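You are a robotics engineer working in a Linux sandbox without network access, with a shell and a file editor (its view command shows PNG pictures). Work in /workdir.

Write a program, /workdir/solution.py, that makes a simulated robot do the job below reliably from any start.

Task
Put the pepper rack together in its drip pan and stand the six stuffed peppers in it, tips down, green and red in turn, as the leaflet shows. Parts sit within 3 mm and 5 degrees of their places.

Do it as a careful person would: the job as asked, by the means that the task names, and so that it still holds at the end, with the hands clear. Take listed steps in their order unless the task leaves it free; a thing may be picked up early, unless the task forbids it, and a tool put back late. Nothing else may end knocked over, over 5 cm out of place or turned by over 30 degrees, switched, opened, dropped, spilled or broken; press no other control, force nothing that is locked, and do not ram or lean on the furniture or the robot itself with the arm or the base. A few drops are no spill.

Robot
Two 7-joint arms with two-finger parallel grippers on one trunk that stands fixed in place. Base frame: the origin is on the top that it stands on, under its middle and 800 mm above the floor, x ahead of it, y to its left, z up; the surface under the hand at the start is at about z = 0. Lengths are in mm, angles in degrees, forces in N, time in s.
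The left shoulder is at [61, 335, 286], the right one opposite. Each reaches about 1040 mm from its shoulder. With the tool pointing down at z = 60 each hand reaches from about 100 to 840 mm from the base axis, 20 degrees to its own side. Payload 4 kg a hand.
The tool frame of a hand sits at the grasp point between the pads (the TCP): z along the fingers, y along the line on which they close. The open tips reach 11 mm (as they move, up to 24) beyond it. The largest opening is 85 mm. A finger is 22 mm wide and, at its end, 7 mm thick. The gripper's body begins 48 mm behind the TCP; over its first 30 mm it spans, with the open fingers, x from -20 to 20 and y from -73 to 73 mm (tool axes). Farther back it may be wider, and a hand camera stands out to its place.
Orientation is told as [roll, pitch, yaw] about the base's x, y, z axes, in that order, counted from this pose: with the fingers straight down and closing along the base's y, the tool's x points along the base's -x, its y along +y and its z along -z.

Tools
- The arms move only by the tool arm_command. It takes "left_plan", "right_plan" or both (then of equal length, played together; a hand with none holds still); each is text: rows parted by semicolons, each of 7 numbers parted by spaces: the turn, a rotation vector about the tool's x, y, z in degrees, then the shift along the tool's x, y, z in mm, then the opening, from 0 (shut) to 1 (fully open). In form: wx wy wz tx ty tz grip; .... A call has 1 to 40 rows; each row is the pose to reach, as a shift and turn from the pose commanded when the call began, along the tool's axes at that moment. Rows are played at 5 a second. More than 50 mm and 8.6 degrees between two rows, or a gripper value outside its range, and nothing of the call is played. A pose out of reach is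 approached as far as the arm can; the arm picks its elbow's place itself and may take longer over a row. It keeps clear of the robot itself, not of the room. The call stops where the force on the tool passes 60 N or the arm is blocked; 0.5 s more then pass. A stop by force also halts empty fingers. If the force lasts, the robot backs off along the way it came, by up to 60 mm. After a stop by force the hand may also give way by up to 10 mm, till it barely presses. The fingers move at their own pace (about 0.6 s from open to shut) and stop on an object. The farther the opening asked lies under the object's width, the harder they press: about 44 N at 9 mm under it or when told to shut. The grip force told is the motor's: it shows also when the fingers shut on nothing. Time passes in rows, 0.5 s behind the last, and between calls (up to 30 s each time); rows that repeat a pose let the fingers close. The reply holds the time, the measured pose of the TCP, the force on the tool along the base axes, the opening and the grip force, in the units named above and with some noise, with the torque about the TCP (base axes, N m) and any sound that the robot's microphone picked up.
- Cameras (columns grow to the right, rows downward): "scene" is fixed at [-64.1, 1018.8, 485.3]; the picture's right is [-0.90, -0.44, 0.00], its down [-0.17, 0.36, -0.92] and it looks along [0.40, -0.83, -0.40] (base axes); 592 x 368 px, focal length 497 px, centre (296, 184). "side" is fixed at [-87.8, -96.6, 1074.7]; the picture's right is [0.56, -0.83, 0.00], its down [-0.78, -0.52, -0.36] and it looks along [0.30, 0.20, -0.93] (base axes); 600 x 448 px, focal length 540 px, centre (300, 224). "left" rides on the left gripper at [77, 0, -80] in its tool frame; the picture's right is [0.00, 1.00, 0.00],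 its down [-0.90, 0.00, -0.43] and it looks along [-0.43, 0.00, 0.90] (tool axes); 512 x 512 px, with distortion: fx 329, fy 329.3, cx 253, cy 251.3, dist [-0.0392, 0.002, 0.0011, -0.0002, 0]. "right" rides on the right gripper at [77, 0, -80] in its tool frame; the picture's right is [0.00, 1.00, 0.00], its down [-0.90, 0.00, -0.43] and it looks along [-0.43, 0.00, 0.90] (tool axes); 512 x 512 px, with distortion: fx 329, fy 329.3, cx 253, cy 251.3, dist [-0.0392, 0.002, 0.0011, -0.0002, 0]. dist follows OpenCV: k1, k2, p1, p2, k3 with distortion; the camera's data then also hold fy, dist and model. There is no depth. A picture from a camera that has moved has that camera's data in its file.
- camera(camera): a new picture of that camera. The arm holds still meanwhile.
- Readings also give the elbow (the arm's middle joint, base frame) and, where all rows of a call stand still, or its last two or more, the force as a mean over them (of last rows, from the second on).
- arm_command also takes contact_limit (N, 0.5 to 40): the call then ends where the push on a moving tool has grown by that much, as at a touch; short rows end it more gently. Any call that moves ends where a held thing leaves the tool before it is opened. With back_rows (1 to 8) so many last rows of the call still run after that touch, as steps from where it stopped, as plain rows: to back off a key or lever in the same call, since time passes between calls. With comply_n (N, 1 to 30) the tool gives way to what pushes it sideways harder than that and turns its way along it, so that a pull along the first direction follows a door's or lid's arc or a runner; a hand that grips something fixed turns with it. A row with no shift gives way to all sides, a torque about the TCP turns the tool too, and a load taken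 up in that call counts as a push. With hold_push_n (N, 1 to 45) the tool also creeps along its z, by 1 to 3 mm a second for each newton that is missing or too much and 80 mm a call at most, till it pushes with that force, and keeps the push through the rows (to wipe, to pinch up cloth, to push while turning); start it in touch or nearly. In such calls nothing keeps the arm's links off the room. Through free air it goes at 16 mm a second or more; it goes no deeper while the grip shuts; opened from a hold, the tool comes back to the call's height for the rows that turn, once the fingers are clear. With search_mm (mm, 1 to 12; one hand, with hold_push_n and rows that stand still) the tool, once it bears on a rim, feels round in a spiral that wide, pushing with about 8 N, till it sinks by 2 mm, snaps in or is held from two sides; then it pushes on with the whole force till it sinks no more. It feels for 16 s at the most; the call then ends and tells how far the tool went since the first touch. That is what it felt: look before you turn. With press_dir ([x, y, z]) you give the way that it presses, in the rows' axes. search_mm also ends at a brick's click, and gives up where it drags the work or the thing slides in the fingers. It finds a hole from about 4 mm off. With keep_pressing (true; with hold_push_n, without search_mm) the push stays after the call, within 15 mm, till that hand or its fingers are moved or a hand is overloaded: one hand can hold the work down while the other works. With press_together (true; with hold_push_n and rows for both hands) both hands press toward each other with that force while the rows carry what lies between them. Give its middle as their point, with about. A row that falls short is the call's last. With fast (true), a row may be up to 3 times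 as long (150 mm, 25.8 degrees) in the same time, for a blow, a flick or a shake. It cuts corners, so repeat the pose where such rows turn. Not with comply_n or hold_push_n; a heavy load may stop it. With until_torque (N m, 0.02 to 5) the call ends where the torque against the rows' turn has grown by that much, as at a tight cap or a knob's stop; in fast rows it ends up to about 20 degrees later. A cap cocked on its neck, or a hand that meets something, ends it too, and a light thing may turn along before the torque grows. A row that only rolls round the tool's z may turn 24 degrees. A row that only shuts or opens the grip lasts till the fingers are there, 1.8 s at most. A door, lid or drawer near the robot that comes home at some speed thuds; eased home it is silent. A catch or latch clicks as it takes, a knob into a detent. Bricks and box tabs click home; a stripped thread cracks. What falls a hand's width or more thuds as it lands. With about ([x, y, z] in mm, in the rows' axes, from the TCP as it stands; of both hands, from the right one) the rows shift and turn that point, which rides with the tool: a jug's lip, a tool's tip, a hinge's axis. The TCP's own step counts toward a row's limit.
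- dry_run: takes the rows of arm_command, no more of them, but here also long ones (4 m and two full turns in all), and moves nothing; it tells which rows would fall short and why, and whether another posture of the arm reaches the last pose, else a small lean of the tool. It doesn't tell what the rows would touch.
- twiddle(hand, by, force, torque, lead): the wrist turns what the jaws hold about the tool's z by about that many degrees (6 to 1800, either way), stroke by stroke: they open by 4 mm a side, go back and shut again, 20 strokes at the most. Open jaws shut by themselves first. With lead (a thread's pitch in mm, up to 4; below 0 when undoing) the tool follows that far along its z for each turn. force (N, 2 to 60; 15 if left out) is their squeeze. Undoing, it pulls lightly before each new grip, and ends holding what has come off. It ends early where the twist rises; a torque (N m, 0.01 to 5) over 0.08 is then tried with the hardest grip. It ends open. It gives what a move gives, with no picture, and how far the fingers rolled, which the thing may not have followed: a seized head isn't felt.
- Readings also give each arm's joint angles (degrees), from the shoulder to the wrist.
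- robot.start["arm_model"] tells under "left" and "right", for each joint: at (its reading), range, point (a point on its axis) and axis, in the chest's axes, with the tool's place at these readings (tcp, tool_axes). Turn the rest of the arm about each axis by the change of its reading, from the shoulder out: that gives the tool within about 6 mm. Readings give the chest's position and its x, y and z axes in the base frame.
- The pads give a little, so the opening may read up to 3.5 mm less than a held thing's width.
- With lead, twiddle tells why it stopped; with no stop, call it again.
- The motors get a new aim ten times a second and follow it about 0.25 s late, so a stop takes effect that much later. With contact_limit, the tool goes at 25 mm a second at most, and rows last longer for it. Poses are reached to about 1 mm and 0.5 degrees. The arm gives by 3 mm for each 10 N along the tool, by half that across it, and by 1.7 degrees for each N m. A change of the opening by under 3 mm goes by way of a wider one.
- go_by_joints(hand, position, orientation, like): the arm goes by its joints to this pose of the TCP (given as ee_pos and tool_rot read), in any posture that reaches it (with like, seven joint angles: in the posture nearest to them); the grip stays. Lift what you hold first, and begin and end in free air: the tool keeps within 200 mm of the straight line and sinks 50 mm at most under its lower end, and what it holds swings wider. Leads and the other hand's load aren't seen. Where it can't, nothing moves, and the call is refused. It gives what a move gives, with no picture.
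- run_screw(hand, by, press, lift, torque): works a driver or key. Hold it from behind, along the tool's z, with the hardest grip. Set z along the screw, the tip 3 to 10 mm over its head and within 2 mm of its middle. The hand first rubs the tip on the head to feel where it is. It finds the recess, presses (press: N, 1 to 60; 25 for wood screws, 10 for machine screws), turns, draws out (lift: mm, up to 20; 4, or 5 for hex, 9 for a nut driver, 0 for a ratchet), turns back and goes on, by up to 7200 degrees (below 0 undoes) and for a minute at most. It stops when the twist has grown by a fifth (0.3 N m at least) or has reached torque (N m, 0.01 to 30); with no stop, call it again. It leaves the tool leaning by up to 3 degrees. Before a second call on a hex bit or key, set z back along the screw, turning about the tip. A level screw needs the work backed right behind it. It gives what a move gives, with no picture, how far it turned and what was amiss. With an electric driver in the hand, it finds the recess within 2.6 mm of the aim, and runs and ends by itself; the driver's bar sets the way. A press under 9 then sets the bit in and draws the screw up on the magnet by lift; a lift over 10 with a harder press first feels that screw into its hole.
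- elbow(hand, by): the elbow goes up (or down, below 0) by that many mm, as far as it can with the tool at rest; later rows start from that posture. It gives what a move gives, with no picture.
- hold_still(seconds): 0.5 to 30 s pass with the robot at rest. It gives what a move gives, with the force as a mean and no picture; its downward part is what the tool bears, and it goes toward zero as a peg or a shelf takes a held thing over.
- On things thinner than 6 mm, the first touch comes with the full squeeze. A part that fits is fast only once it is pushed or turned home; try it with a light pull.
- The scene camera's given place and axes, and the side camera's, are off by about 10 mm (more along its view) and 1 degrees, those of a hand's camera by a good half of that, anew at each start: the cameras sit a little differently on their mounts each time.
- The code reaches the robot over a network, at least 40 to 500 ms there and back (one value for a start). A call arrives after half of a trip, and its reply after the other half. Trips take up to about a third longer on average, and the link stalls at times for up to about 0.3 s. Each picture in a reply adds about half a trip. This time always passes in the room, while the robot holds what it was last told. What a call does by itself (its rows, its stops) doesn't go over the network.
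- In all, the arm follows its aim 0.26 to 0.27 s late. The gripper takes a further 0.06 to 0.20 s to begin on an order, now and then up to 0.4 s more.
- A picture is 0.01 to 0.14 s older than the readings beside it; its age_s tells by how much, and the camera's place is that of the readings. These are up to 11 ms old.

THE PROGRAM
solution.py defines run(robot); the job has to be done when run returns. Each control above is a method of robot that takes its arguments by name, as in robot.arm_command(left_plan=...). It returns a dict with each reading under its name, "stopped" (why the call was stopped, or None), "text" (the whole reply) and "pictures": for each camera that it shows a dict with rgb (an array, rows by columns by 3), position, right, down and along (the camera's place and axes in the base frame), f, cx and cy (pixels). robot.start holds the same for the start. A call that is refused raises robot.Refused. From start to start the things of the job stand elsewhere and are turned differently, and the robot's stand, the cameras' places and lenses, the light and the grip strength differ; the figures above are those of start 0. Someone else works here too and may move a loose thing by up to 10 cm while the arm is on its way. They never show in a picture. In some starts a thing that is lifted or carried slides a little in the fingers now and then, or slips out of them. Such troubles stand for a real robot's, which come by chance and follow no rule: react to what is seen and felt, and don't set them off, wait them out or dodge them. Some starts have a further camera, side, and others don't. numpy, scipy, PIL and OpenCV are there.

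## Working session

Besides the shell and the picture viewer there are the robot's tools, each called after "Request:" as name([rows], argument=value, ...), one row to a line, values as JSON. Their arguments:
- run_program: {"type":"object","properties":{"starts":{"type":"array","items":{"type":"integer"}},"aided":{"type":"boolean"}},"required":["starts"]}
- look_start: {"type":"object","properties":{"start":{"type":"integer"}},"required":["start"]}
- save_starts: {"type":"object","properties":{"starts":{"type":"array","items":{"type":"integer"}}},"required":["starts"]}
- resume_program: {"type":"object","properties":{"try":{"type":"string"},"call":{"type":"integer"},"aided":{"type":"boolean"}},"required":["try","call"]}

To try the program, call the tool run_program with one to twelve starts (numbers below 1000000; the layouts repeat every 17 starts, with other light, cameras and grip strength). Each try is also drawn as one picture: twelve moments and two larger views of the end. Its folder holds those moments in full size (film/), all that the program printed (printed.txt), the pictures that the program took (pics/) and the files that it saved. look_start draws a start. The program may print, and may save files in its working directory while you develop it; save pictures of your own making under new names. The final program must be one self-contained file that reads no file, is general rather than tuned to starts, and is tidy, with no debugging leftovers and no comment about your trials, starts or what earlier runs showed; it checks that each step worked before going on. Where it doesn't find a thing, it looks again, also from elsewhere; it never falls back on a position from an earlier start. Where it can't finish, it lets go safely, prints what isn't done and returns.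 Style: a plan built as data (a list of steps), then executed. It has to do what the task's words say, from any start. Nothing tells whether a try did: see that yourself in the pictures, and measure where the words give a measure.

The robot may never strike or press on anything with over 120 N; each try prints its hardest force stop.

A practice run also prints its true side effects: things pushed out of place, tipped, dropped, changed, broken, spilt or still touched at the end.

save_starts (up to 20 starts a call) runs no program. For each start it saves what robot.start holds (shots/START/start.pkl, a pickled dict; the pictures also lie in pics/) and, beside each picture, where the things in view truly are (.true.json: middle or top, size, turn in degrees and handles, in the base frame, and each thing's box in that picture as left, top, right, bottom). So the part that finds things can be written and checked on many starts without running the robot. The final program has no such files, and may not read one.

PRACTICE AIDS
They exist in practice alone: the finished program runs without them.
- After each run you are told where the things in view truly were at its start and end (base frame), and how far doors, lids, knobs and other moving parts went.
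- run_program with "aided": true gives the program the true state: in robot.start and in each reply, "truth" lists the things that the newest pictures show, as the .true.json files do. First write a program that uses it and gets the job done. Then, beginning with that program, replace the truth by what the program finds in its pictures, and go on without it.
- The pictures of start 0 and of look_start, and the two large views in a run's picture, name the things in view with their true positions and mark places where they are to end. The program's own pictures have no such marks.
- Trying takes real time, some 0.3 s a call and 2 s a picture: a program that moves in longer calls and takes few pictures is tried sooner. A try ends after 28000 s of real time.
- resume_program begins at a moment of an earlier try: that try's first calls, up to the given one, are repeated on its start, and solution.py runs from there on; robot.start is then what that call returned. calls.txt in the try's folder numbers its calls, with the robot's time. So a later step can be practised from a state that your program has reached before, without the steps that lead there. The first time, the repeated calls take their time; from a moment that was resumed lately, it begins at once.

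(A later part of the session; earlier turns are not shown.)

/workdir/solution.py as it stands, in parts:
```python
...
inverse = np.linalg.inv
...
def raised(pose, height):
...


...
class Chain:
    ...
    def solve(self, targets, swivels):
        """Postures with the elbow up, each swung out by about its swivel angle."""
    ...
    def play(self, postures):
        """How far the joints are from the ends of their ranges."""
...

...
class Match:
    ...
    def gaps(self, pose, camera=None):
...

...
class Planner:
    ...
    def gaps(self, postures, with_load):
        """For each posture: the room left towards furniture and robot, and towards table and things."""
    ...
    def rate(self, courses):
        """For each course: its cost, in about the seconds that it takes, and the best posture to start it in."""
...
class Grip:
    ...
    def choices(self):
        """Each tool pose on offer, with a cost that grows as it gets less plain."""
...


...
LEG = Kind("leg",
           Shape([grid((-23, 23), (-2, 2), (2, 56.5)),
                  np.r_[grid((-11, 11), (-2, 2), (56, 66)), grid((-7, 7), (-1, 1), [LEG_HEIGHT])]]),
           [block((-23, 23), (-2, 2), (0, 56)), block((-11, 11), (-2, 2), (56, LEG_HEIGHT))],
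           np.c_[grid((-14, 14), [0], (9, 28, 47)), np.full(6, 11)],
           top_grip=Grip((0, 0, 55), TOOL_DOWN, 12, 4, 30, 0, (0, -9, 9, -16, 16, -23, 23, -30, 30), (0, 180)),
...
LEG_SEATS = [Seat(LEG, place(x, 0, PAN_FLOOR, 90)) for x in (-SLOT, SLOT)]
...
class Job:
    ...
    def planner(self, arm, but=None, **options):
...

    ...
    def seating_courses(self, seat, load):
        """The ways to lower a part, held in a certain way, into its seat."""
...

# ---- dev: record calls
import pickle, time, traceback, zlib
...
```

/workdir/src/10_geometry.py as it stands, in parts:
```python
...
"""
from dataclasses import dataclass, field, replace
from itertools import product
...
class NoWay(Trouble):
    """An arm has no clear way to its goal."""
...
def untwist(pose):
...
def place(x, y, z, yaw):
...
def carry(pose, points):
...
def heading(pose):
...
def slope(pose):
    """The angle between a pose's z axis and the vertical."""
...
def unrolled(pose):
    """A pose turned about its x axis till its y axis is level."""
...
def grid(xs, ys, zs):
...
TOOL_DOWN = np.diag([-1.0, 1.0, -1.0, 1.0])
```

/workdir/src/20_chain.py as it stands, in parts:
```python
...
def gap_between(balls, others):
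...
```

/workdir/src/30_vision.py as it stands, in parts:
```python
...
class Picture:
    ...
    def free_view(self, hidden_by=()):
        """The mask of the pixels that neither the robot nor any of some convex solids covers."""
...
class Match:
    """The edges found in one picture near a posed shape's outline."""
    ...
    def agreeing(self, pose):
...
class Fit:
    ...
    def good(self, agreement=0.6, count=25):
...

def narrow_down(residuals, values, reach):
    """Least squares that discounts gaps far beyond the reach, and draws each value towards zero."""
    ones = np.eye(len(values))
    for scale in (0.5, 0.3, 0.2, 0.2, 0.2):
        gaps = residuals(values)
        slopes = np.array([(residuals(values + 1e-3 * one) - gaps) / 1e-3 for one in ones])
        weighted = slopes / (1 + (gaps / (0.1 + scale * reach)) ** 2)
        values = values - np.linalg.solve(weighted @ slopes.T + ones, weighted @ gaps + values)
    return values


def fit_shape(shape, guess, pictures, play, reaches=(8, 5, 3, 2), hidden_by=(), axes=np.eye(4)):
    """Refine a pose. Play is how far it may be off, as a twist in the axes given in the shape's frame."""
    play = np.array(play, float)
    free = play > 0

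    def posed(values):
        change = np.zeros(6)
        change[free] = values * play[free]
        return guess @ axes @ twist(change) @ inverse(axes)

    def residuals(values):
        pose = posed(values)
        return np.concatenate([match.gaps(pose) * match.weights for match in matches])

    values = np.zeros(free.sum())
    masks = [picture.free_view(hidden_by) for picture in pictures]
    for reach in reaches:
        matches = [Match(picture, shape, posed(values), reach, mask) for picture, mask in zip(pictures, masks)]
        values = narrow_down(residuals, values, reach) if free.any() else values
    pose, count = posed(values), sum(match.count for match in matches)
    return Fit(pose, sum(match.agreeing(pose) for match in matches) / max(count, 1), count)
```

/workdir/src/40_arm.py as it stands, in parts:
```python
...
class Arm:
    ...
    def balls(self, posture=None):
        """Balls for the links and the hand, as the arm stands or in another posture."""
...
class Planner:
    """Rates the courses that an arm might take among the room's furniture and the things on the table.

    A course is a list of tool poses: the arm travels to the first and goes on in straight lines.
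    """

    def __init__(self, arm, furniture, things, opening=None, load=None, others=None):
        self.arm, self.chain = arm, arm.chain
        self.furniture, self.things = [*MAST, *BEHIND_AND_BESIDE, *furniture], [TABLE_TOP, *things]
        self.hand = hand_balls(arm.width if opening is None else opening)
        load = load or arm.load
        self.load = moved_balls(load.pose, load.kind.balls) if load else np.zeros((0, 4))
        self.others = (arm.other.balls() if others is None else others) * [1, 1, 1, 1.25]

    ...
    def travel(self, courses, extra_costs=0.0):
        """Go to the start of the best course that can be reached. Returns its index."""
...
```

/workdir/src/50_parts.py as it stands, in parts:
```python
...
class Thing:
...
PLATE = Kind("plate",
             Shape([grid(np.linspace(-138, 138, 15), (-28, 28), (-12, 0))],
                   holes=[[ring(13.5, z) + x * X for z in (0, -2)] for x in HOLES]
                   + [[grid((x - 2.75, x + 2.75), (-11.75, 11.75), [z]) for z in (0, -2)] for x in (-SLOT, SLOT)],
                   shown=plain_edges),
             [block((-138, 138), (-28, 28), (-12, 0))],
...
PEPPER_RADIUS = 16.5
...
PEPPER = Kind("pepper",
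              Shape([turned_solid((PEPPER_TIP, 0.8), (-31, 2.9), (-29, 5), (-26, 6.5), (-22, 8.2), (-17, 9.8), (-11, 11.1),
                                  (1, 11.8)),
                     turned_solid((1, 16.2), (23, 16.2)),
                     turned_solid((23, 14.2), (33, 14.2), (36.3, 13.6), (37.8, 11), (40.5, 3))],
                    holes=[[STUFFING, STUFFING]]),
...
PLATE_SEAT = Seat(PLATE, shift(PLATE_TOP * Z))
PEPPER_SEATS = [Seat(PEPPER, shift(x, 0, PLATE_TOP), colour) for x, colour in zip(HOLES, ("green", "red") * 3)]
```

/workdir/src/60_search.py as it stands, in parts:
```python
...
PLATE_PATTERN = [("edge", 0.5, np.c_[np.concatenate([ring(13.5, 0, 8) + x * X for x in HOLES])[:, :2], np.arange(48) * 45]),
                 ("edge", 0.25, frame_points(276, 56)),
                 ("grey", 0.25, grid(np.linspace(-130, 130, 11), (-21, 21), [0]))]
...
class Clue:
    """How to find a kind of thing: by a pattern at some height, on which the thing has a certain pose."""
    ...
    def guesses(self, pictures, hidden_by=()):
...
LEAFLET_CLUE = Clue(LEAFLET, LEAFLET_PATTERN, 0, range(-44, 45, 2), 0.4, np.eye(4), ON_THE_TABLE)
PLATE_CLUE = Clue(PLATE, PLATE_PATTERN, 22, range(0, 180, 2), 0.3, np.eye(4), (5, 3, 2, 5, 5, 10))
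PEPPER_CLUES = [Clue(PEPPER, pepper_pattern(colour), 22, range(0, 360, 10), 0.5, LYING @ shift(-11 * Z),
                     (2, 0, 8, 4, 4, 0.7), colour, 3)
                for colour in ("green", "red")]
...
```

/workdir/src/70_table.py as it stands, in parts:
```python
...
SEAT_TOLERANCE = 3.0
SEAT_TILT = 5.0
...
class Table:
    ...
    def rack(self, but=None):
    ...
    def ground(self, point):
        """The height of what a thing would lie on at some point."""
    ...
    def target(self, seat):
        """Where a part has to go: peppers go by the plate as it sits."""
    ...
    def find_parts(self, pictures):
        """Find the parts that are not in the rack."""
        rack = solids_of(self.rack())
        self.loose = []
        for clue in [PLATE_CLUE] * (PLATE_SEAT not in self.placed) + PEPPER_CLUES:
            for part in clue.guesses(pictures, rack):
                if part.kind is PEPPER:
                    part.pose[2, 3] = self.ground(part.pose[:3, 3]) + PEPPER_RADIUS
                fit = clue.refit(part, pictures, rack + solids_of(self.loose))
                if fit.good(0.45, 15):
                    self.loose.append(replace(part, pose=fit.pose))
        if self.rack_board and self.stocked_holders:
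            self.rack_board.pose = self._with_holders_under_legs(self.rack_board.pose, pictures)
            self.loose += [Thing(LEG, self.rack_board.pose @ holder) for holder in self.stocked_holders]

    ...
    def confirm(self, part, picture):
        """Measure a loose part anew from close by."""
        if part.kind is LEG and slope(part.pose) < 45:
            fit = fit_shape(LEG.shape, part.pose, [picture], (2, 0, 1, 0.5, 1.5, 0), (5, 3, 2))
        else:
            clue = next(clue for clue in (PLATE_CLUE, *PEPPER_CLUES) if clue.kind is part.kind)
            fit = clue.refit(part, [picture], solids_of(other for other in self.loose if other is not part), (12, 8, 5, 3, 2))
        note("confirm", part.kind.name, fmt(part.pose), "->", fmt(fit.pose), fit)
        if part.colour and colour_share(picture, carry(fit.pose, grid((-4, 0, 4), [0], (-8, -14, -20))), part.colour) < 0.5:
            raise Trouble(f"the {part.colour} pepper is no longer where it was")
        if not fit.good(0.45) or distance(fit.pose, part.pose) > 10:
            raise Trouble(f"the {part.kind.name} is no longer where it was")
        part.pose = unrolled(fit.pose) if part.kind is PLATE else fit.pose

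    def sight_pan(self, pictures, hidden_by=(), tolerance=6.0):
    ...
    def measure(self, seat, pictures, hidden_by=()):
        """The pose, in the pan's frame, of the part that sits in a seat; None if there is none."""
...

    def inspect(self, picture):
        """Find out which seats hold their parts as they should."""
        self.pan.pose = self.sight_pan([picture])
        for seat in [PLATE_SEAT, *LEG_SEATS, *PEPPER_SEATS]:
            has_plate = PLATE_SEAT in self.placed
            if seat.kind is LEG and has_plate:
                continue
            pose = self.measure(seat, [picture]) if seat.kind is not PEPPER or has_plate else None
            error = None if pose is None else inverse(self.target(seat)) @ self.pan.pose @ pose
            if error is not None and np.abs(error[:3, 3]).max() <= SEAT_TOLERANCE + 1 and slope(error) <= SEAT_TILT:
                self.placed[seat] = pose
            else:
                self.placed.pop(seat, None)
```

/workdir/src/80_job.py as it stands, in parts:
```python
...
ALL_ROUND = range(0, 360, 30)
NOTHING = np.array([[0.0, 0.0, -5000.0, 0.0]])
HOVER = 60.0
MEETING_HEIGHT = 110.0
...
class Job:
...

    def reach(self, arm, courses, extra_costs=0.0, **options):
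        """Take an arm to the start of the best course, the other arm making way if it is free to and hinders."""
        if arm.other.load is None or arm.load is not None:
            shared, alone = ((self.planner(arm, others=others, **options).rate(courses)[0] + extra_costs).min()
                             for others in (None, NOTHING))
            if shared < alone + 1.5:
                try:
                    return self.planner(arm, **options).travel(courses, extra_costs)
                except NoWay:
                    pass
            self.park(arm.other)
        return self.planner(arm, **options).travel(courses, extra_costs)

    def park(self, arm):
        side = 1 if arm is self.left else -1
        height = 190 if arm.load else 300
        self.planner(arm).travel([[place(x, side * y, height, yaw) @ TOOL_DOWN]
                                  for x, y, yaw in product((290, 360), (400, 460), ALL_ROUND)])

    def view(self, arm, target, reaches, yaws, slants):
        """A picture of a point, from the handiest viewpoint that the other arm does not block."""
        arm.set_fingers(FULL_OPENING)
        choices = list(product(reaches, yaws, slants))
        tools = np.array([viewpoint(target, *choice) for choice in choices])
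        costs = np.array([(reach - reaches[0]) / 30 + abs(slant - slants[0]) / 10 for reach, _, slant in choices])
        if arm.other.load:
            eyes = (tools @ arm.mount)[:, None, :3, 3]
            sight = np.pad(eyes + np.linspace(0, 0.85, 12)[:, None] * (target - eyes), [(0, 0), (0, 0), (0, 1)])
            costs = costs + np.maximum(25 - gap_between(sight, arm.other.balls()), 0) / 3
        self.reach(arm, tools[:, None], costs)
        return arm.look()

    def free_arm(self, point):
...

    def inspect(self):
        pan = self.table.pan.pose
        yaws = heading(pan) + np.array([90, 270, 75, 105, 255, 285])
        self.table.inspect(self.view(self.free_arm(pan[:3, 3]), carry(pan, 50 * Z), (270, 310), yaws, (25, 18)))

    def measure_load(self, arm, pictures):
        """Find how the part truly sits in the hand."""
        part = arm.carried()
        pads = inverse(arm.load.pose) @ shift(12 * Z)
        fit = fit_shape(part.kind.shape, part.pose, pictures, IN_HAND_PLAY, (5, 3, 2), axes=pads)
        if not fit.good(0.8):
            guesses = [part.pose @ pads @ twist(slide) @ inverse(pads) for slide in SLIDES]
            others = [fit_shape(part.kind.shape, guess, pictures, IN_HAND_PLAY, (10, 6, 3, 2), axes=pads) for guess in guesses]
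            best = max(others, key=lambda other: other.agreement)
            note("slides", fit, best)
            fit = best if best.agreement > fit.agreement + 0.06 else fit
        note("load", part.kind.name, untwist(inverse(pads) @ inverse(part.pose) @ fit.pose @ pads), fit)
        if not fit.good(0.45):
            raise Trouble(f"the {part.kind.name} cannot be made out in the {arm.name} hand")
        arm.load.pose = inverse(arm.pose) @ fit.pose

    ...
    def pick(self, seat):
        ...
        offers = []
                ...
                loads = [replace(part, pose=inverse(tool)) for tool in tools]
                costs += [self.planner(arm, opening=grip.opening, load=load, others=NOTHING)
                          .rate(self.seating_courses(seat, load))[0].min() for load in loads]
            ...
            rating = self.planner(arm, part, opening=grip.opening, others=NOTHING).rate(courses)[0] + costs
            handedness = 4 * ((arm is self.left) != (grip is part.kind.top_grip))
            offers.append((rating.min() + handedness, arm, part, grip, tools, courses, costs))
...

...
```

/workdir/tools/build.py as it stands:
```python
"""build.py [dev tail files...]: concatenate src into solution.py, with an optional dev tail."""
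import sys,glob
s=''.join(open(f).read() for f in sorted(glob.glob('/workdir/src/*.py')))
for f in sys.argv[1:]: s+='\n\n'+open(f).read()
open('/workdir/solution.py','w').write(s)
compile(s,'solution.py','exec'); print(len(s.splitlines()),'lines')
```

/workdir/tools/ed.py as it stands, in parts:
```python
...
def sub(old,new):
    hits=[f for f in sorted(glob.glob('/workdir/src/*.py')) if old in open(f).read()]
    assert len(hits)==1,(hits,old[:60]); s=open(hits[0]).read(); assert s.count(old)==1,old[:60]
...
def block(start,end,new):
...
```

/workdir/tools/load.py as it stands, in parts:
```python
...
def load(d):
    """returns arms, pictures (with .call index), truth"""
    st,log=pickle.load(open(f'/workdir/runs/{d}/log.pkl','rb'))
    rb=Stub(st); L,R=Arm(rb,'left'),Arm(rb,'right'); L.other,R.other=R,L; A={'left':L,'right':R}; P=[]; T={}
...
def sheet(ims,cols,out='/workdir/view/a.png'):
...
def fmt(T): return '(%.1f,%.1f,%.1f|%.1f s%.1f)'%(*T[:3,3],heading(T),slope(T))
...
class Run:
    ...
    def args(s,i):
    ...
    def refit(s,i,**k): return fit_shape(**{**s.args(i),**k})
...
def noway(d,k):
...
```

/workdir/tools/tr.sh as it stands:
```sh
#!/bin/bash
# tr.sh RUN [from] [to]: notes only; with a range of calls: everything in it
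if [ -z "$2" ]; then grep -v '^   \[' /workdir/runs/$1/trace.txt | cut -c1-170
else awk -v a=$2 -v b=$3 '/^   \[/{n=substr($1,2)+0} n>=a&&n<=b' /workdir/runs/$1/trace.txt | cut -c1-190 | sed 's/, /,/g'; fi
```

View /workdir/runs/012_start24/film.png

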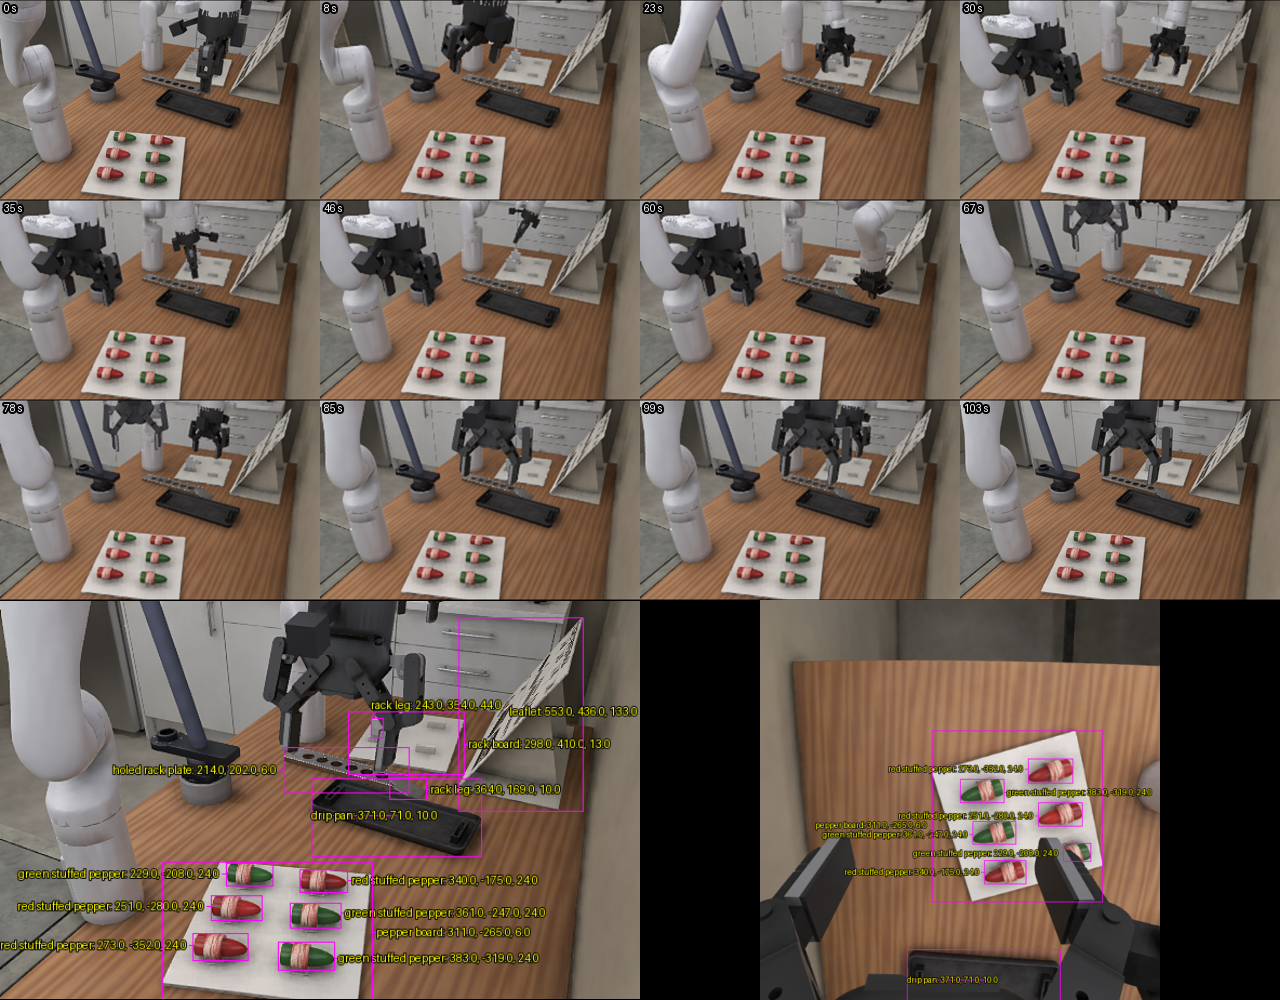

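```bash
cd /workdir; cat > tools/t.py <<'E'
exec(open('tools/load.py').read())
for d in ('012_start24','012_start4'):
    r=Run(d)
    for i,f in enumerate(r.F):
        if f['shape'] in('PLATE','RACK_BOARD') and len(f['calls'])==3: print(d,i,f['shape'],f['calls'],fmt(f['guess']),fmt(f['pose']),'%.2f/%d'%(f['agreement'],f['count']))
pl,c,e=noway('012_start24',0); print(fmt(c[0][0]),fmt(c[0][1]),e)
r=Run('012_start24')
sheet([np.clip(r.P[c].rgb,0,255).astype(np.uint8) for c in (28,30,32,37,39,41)],3)
E
python3 tools/t.py; tools/tr.sh 012_start24 | head -12
```

```text
012_start24 1 RACK_BOARD [2, 4, 6] (297.5,410.0,0.0|96.0 s0.0) (297.3,410.0,-0.0|95.3 s0.0) 0.95/252
012_start24 3 PLATE [2, 4, 6] (217.5,202.5,22.0|176.0 s0.0) (213.9,205.5,16.8|175.3 s13.6) 0.68/382
012_start24 21 PLATE [2, 4, 6] (217.5,200.0,22.0|176.0 s0.0) (214.9,203.2,17.5|175.4 s12.7) 0.68/385
012_start24 34 RACK_BOARD [25, 28, 30] (297.5,410.0,0.0|96.0 s0.0) (297.3,409.4,0.0|95.3 s0.0) 1.00/273
012_start24 36 PLATE [25, 28, 30] (215.0,202.5,22.0|176.0 s0.0) (213.7,202.6,12.3|174.8 s1.0) 0.80/448
012_start24 48 RACK_BOARD [35, 37, 39] (300.0,407.5,0.0|96.0 s0.0) (298.0,409.3,0.0|95.3 s0.0) 0.97/211
012_start24 50 PLATE [35, 37, 39] (255.0,202.5,22.0|174.0 s0.0) (250.5,199.9,13.8|174.2 s6.5) 0.43/182
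012_start4 1 RACK_BOARD [2, 4, 6] (352.5,350.0,0.0|84.0 s0.0) (351.0,352.6,0.0|84.8 s0.0) 0.75/270
012_start4 3 PLATE [2, 4, 6] (322.5,487.5,22.0|176.0 s0.0) (322.1,491.7,18.6|175.7 s19.0) 0.76/191
012_start4 21 PLATE [2, 4, 6] (320.0,482.5,22.0|176.0 s0.0) (319.3,489.4,15.5|175.7 s18.4) 0.77/198
012_start4 47 RACK_BOARD [56, 58, 61] (347.5,350.0,0.0|84.0 s0.0) (347.5,349.2,0.0|84.7 s0.0) 0.84/372
012_start4 49 PLATE [56, 58, 61] (320.0,482.5,22.0|176.0 s0.0) (317.0,487.6,18.9|174.8 s19.7) 0.65/310
012_start4 123 RACK_BOARD [166, 168, 170] (347.5,357.5,0.0|84.0 s0.0) (348.2,356.8,0.0|84.1 s0.0) 0.98/247
012_start4 125 PLATE [166, 168, 170] (425.0,7.5,22.0|132.0 s0.0) (429.3,5.5,33.3|131.0 s6.2) 0.39/415
012_start4 138 RACK_BOARD [174, 176, 178] (345.0,355.0,0.0|84.0 s0.0) (347.8,356.6,0.0|84.2 s0.0) 0.97/266
012_start4 148 RACK_BOARD [182, 184, 186] (350.0,360.0,0.0|84.0 s0.0) (348.0,356.8,-0.0|84.2 s0.0) 1.00/282
012_start4 150 PLATE [182, 184, 186] (422.5,-5.0,22.0|130.0 s0.0) (424.5,-3.6,31.5|131.1 s8.9) 0.35/487
(242.2,354.1,134.5|-174.7 s180.0) (242.2,354.1,74.5|-174.7 s180.0) [1.59 1.59 2.62 2.62 2.85 2.85 3.44 3.44 3.85 3.85 4.31 4.31 4.88 4.88 5.6  5.6  8.18 8.18]
== find the pan and the parts
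holders [(0.05, 44), (0.26, 27)] 95.27
holders [(0.71, 31), (0.52, 23)] -84.73
== set the cameras true
holders [(0.68, 31), (0.7, 23)] -84.67
holders [(0.11, 45), (0.11, 27)] 95.33
mounts [array([ 0.1,  0.5, -0. , -5.7, -0.9,  0. ]), array([-0.1,  0.2, -0.5,  5.6,  5. , -2.9])] (370.8,70.9,0.0|175.2 s0.0)
== stand leg 1 in its socket
confirm leg (233.3,452.6,8.0|5.3 s0.0) -> (233.6,453.1,8.0|5.4 s0.2) 0.92/37 #32
!! the leg slipped out of the left hand
confirm pan (370.5,71.8,0.0|175.2 s0.0) -> (370.6,71.2,0.0|175.2 s0.0) 1.00/142 #43
measure plate (-0.4,3.0,-1.4|0.2 s0.8) 0.33/321 #44
```

View /workdir/view/a.png

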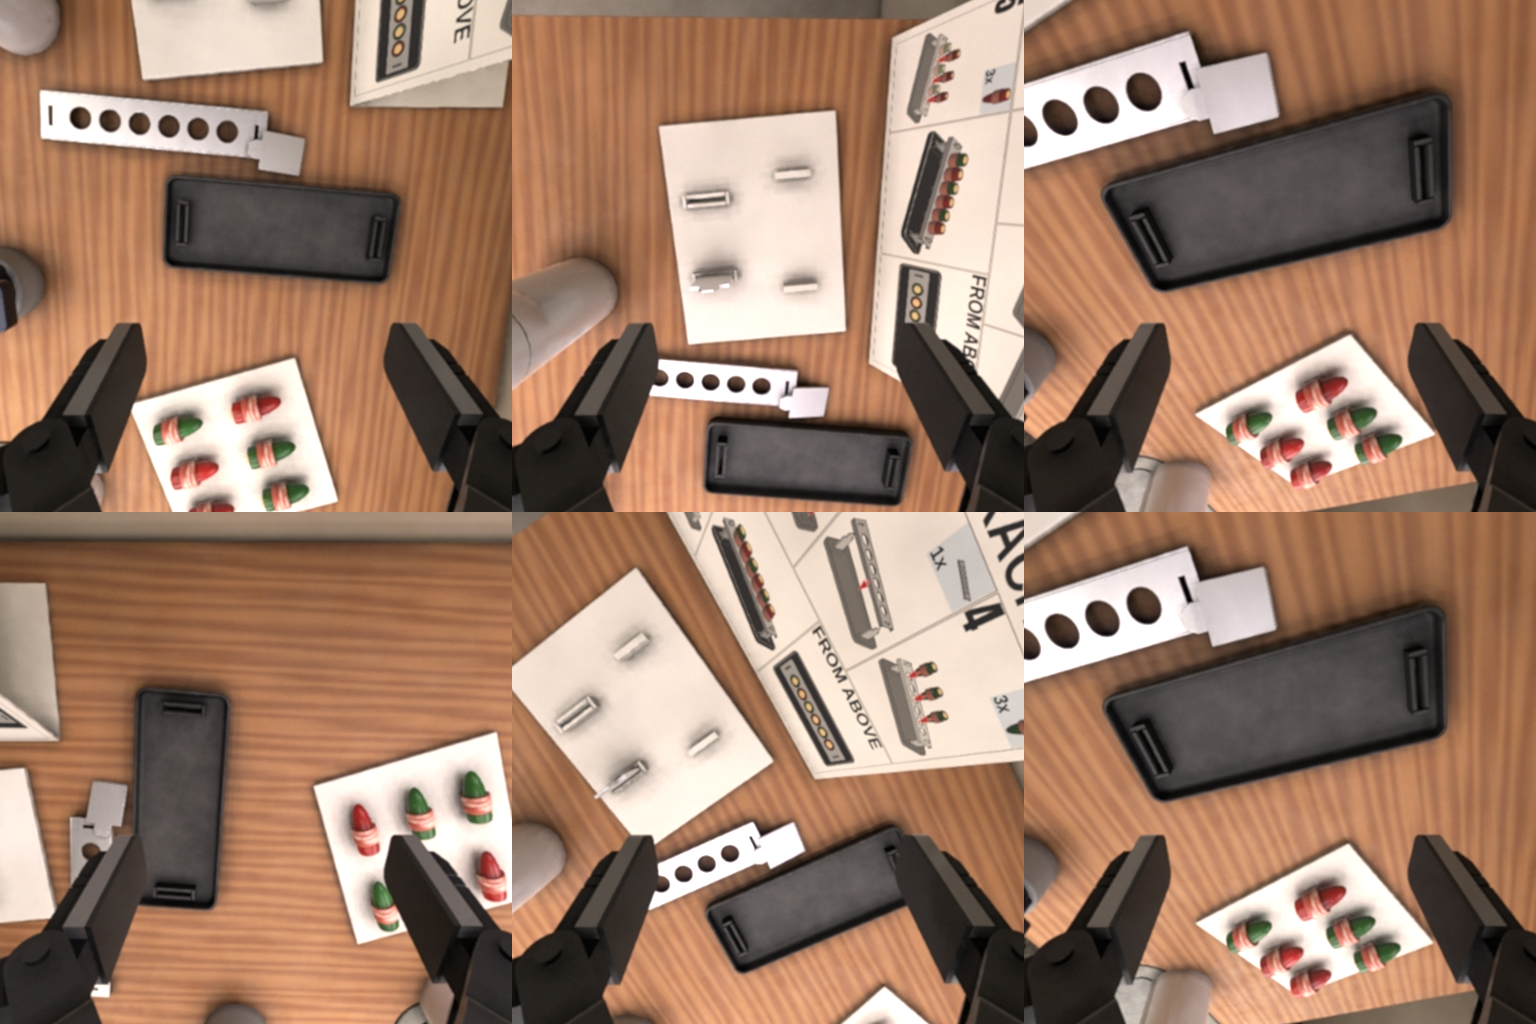

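```bash
cd /workdir; cat >> tools/load.py <<'E'
class Stop(BaseException): pass
class Replayer:
    class Refused(Exception): pass
    def __init__(s,d,upto): s.start,s.all=pickle.load(open(f'/workdir/runs/{d}/log.pkl','rb')); s.log=[]; s.upto=upto
    def __getattr__(s,n):
        def g(**k):
            i=len(s.log)
            if i>=min(s.upto,len(s.all)): raise Stop()
            m,a,r=s.all[i]
            if m!=n or set(a)!=set(k) or a.get('camera')!=k.get('camera'): print('replay differs at',i+1,m,n); raise Stop()
            s.log.append(r)
            if isinstance(r,str): raise s.Refused(r)
            return r
        return g
def replay(d,upto,own=True,quiet=True):
    """namespace and job of a run's program (own: as it was then) just before call upto+1"""
    import types
    src=open(f'/workdir/runs/{d}/solution.py').read().split('# ---- dev')[0] if own else ''.join(open(f).read() for f in sorted(glob.glob('/workdir/src/*.py')))
    mod=types.ModuleType('rp'); sys.modules['rp']=mod; ns=mod.__dict__; exec(compile(src,'rp','exec'),ns); ns['fmt']=fmt; ns['note']=(lambda *a:0) if quiet else note
    jobs=[]; init=ns['Job'].__init__
    def new(s,r): init(s,r); jobs.append(s)
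    ns['Job'].__init__=new
    try: ns['run'](Replayer(d,upto))
    except Stop: pass
    return mod,jobs[0]
E
cat > tools/t.py <<'E'
exec(open('tools/load.py').read())
m,job=replay('012_start24',32)
print([(t.kind.name,fmt(t.pose)) for t in job.table.loose])
part=[t for t in job.table.loose if t.kind.name=='leg'][0]; grip=m.LEG.top_grip; arm=job.left
tools=np.array([t for t,c in grip.choices()]); courses=[[raised(part.pose@t,60),part.pose@t] for t in tools]
pl=job.planner(arm,part,opening=30,others=m.NOTHING); print(pl.rate(courses)[0])
print([job.planner(arm,opening=30,load=l,others=m.NOTHING).rate(job.seating_courses(m.LEG_SEATS[0],l))[0].min() for l in [replace(part,pose=inverse(t)) for t in tools]])
post,ok=pl.chain.solve(np.array(courses)[:,1],np.zeros(len(tools))); print(ok,pl.gaps(post,False),pl.chain.play(post))
print(fmt(job.table.leaflet.pose),job.table.wall)
E
time python3 tools/t.py
```

```text
stand leg 1 in its socket: the leg slipped out of the left hand
[('plate', '(213.7,202.6,12.3|174.8 s1.0)'), ('pepper', '(387.8,-317.6,24.4|-72.9 s90.0)'), ('pepper', '(365.8,-245.7,24.1|-73.0 s90.2)'), ('pepper', '(233.7,-206.9,23.8|-73.2 s89.9)'), ('pepper', '(277.7,-351.0,24.4|-73.3 s90.1)'), ('pepper', '(255.4,-279.0,24.0|-73.3 s90.5)'), ('pepper', '(344.3,-173.8,24.2|-73.4 s90.0)'), ('leg', '(242.2,354.1,8.0|5.3 s0.0)')]
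[ inf  inf  inf  inf  inf  inf  inf 5.47 7.48  inf  inf 2.5  6.6   inf  inf 2.38 5.88  inf]
[np.float64(1.297179965703569), np.float64(1.297179965703569), np.float64(1.2991659983411838), np.float64(1.2991659983411838), np.float64(1.3094894006822138), np.float64(1.3094894006822144), np.float64(2.32278874237614), np.float64(2.3227887423761446), np.float64(1.4478865815829434), np.float64(1.4478865815829411), np.float64(3.269752558222639), np.float64(3.269752558222639), np.float64(1.5498234753685682), np.float64(1.5498234753685676), np.float64(3.220882425404905), np.float64(3.220882425404905), np.float64(1.6216275973415808), np.float64(1.6216275973415808)]
[ True  True  True  True  True  True  True  True  True  True False  True  True False False  True  True False] (array([ 11.64,  59.58,  -2.14,  77.76,  29.35,  42.53,  -9.3 ,  92.33,  44.88,  21.79, -10.7 , 104.66,  61.16,   5.26, -11.89, 102.15,  77.7 ,  11.  ]), array([33.76, 33.76, 33.7 , 33.7 , 33.7 , 33.7 , 33.58, 33.58, 33.58, 33.58, 42.15, 33.4 , 33.4 , 42.17, 65.18, 33.15, 33.15, 65.22])) [ -6.51  -6.51 -15.24   1.71  -3.59 -15.25 -30.81   7.82  -3.96 -30.82 -84.36  13.76  -4.18 -84.35 -62.48  19.53  -4.32 -62.48]
(457.5,440.0,0.0|0.0 s0.0) 672.5
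real	0m20.420s
user	0m20.772s
sys	0m0.476s
```

```bash
cd /workdir; python3 - <<'E'
exec(open('tools/ed.py').read())
block('''    values = np.zeros(free.sum())
    masks''',None,'''    fits, masks = [], [picture.free_view(hidden_by) for picture in pictures]
    for first in sorted({len(reaches) - 2, (len(reaches) - 2) // 2, 0}, reverse=True):
        values = np.zeros(free.sum())
        for reach in reaches[first:]:
            matches = [Match(picture, shape, posed(values), reach, mask) for picture, mask in zip(pictures, masks)]
            values = narrow_down(residuals, values, reach)
        pose, count = posed(values), sum(match.count for match in matches)
        fits.append(Fit(pose, sum(match.agreeing(pose) for match in matches) / max(count, 1), count))
        if fits[-1].good(0.9):
            break
    return best_of(fits)
''')
sub('''def narrow_down(''','''def best_of(fits):
    return max(fits, key=lambda fit: fit.agreement * fit.count / (fit.count + 10))


def narrow_down(''')
sub('''    """Refine a pose. Play is how far it may be off, as a twist in the axes given in the shape's frame."""''',
'''    """Refine a pose, by the nearest edges first and by farther ones if those don't agree.

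    Play is how far the pose may be off, as a twist in the axes given in the shape's frame.
    """''')
sub('''NOTHING = np.array([[0.0, 0.0, -5000.0, 0.0]])
''','')
s=open('src/80_job.py').read().replace('others=NOTHING','alone=True'); open('src/80_job.py','w').write(s)
sub('opening=None, load=None, others=None):','opening=None, load=None, alone=False):')
sub('''(arm.other.balls() if others is None else others) * [1, 1, 1, 1.25]''','''arm.other.balls()[:6 if alone else None] * [1, 1, 1, 1.25]''')
sub('''    A course is a list of tool poses: the arm travels to the first and goes on in straight lines.
''','''    A course is a list of tool poses: the arm travels to the first and goes on in straight lines.
    An arm that is alone has only the other arm's foot to keep clear of.
''')
block('    def reach(self, arm','    def view(','''    def reach(self, arm, courses, extra_costs=0.0, **options):
        """Take an arm to the start of the best course, the other arm making way if it is free to and hinders."""
        if arm.other.load is None or arm.load is not None:
            costs, postures = self.planner(arm, alone=True, **options).rate(courses)
            costs = costs + extra_costs
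            if not np.isfinite(costs).any():
                raise NoWay(f"the {arm.name} arm cannot reach its goal")
            if (self.planner(arm, **options).rate(courses)[0] + extra_costs).min() < costs.min() + 1.5:
                with suppress(NoWay):
                    return self.planner(arm, **options).travel(courses, extra_costs)
            self.park(arm.other, arm.balls(postures[costs.argmin()]))
        return self.planner(arm, **options).travel(courses, extra_costs)

    def park(self, arm, clear_of=None):
        """Take an arm to its own side, where it is also well clear of some balls."""
        side, planner = (1 if arm is self.left else -1), self.planner(arm)
        spots = grid((260, 360), side * np.array([400, 480, 580]), (170 if arm.load else 300, 420))
        tools = np.array([place(*spot, yaw) @ TOOL_DOWN for spot, yaw in product(spots, range(0, 360, 45))])
        costs = (tools[:, 2, 3] + np.abs(tools[:, 1, 3])) / 100
        if clear_of is not None:
            room = [gap_between(arm.balls(posture)[12:], clear_of) for posture in planner.rate(tools[:, None])[1]]
            costs += np.maximum(110 - np.array(room), 0) / 8
        planner.travel(tools[:, None], costs)

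''')
sub('from dataclasses import','from contextlib import suppress\nfrom dataclasses import')
sub('handedness = 4 *','handedness = 10 *')
block('    def inspect(self):','    def measure_load','''    def inspect(self):
        """See what sits in the rack. What seems to have left it is looked for from the other side too."""
        pan, expected, pictures = self.table.pan.pose, dict(self.table.placed), []
        arm, yaws = self.free_arm(pan[:3, 3]), heading(pan) + np.array([90, 270, 75, 105, 255, 285])
        for _ in range(2):
            pictures.append(self.view(arm, carry(pan, 50 * Z), (270, 310), yaws, (25, 18)))
            self.table.placed = dict(expected)
            self.table.inspect(pictures)
            if set(expected) <= set(self.table.placed):
                break
            yaws = heading(arm.pose @ TOOL_DOWN) + np.array([180, 160, 200, 135, 225, 45, -45])

''')
block('    def inspect(self, picture):',None,'''    def inspect(self, pictures):
        """Find out which seats hold their parts as they should. A plate that sits well has both legs under it."""
        def check(seat):
            for picture in pictures:
                pose = self.measure(seat, [picture])
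                error = None if pose is None else inverse(self.target(seat)) @ self.pan.pose @ pose
                if error is not None and np.abs(error[:3, 3]).max() <= SEAT_TOLERANCE + 1 and slope(error) <= SEAT_TILT:
                    self.placed[seat] = pose
                    return True
            self.placed.pop(seat, None)
            return False

        self.pan.pose = self.sight_pan(pictures)
        if check(PLATE_SEAT):
            self.placed = {**{seat: seat.pose for seat in LEG_SEATS}, **self.placed}
            for seat in PEPPER_SEATS:
                check(seat)
        else:
            self.placed = {}
            for seat in LEG_SEATS:
                check(seat)
''')
sub('''PLATE_CLUE = Clue(PLATE, PLATE_PATTERN, 22, range(0, 180, 2), 0.3, np.eye(4), (5, 3, 2, 5, 5, 10))''',
'''PLATE_CLUES = [Clue(PLATE, PLATE_PATTERN, height, range(0, 180, 2), 0.3, np.eye(4), (2, 2, 2, 5, 5, 5), count=2)
               for height in (13, 27)]''')
sub('for clue in (PLATE_CLUE, *PEPPER_CLUES)','for clue in (*PLATE_CLUES, *PEPPER_CLUES)')
sub('''        for clue in [PLATE_CLUE] * (PLATE_SEAT not in self.placed) + PEPPER_CLUES:
            for part in clue.guesses(pictures, rack):
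                if part.kind is PEPPER:
                    part.pose[2, 3] = self.ground(part.pose[:3, 3]) + PEPPER_RADIUS
''','''        if PLATE_SEAT not in self.placed:
            fits = [clue.refit(part, pictures, rack) for clue in PLATE_CLUES for part in clue.guesses(pictures, rack)]
            if fits and best_of(fits).good(0.45):
                self.loose.append(Thing(PLATE, unrolled(best_of(fits).pose)))
        for clue in PEPPER_CLUES:
            for part in clue.guesses(pictures, rack):
                part.pose[2, 3] = self.ground(part.pose[:3, 3]) + PEPPER_RADIUS
''')
E
python3 tools/build.py tools/rec.py tools/dev.py; cat > tools/t.py <<'E'
exec(open('tools/load.py').read())
for d,I in (('012_start0',(87,98,75,112)),('012_start3',(75,102)),('012_start4',(119,144,57))):
    r=Run(d)
    for i in I:
        f=r.refit(i); print(d,i,untwist(inverse(r.F[i]['guess'])@f.pose),'%.2f/%d'%(f.agreement,f.count))
for d,I in (('012_start24',(21,36,50)),('012_start4',(21,49)),('012_start0',(21,))):
    r=Run(d)
    for i in I:
        pics=r.args(i)['pictures']; t=time.time()
        fits=[c.refit(p,pics) for c in PLATE_CLUES for p in c.guesses(pics)]; f=best_of(fits)
        print(d,i,fmt(f.pose),'%.2f/%d'%(f.agreement,f.count),['%.2f'%f.agreement for f in fits],'%.1fs'%(time.time()-t))
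E
python3 tools/t.py
```

```text
1655 lines
012_start0 87 [-0.17  0.13  0.12  0.08 -0.28 -0.36] 0.93/244
012_start0 98 [-0.1   0.08 -0.11 -0.61  0.51  0.19] 0.72/327
012_start0 75 [-0.12  0.22  0.16  0.12  0.15 -0.48] 0.93/272
012_start0 112 [-0.02 -0.04  0.03  0.02 -0.06 -0.11] 0.93/241
012_start3 75 [ 0.01  0.06  0.09 -0.1  -0.05 -0.48] 0.96/279
012_start3 102 [ 0.15  0.   -0.    0.01 -0.09 -0.13] 0.96/282
012_start4 119 [-0.19  0.16 -0.06 -0.69  0.04  0.16] 0.92/238
012_start4 144 [-0.1  -0.03  0.01  0.   -0.13  0.19] 0.91/243
012_start4 57 [ 0.05 -0.49  0.18 -0.44 -0.86 -0.7 ] 0.33/320
012_start24 21 (214.3,201.5,13.6|175.1 s0.3) 0.74/380 ['0.74', '0.60', '0.73', '0.58'] 3.1s
012_start24 36 (213.7,202.7,12.2|174.8 s0.5) 0.81/447 ['0.81', '0.67', '0.80', '0.64'] 3.0s
012_start24 50 (214.0,202.1,12.0|174.9 s0.9) 0.72/130 ['0.49', '0.72', '0.38', '0.47'] 2.8s
012_start4 21 (319.2,485.4,15.8|175.9 s5.2) 0.76/215 ['0.76', '0.56', '0.75', '0.47'] 2.8s
012_start4 49 (319.6,485.4,16.0|175.9 s6.7) 0.76/359 ['0.76', '0.52', '0.60', '0.53'] 3.1s
012_start0 21 (311.0,482.1,22.1|101.9 s3.0) 0.88/232 ['0.88', '0.66', '0.88', '0.68'] 3.0s
```

```bash
cd /workdir; python3 tools/build.py tools/rec.py tools/dev.py
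```

```text
1655 lines
```

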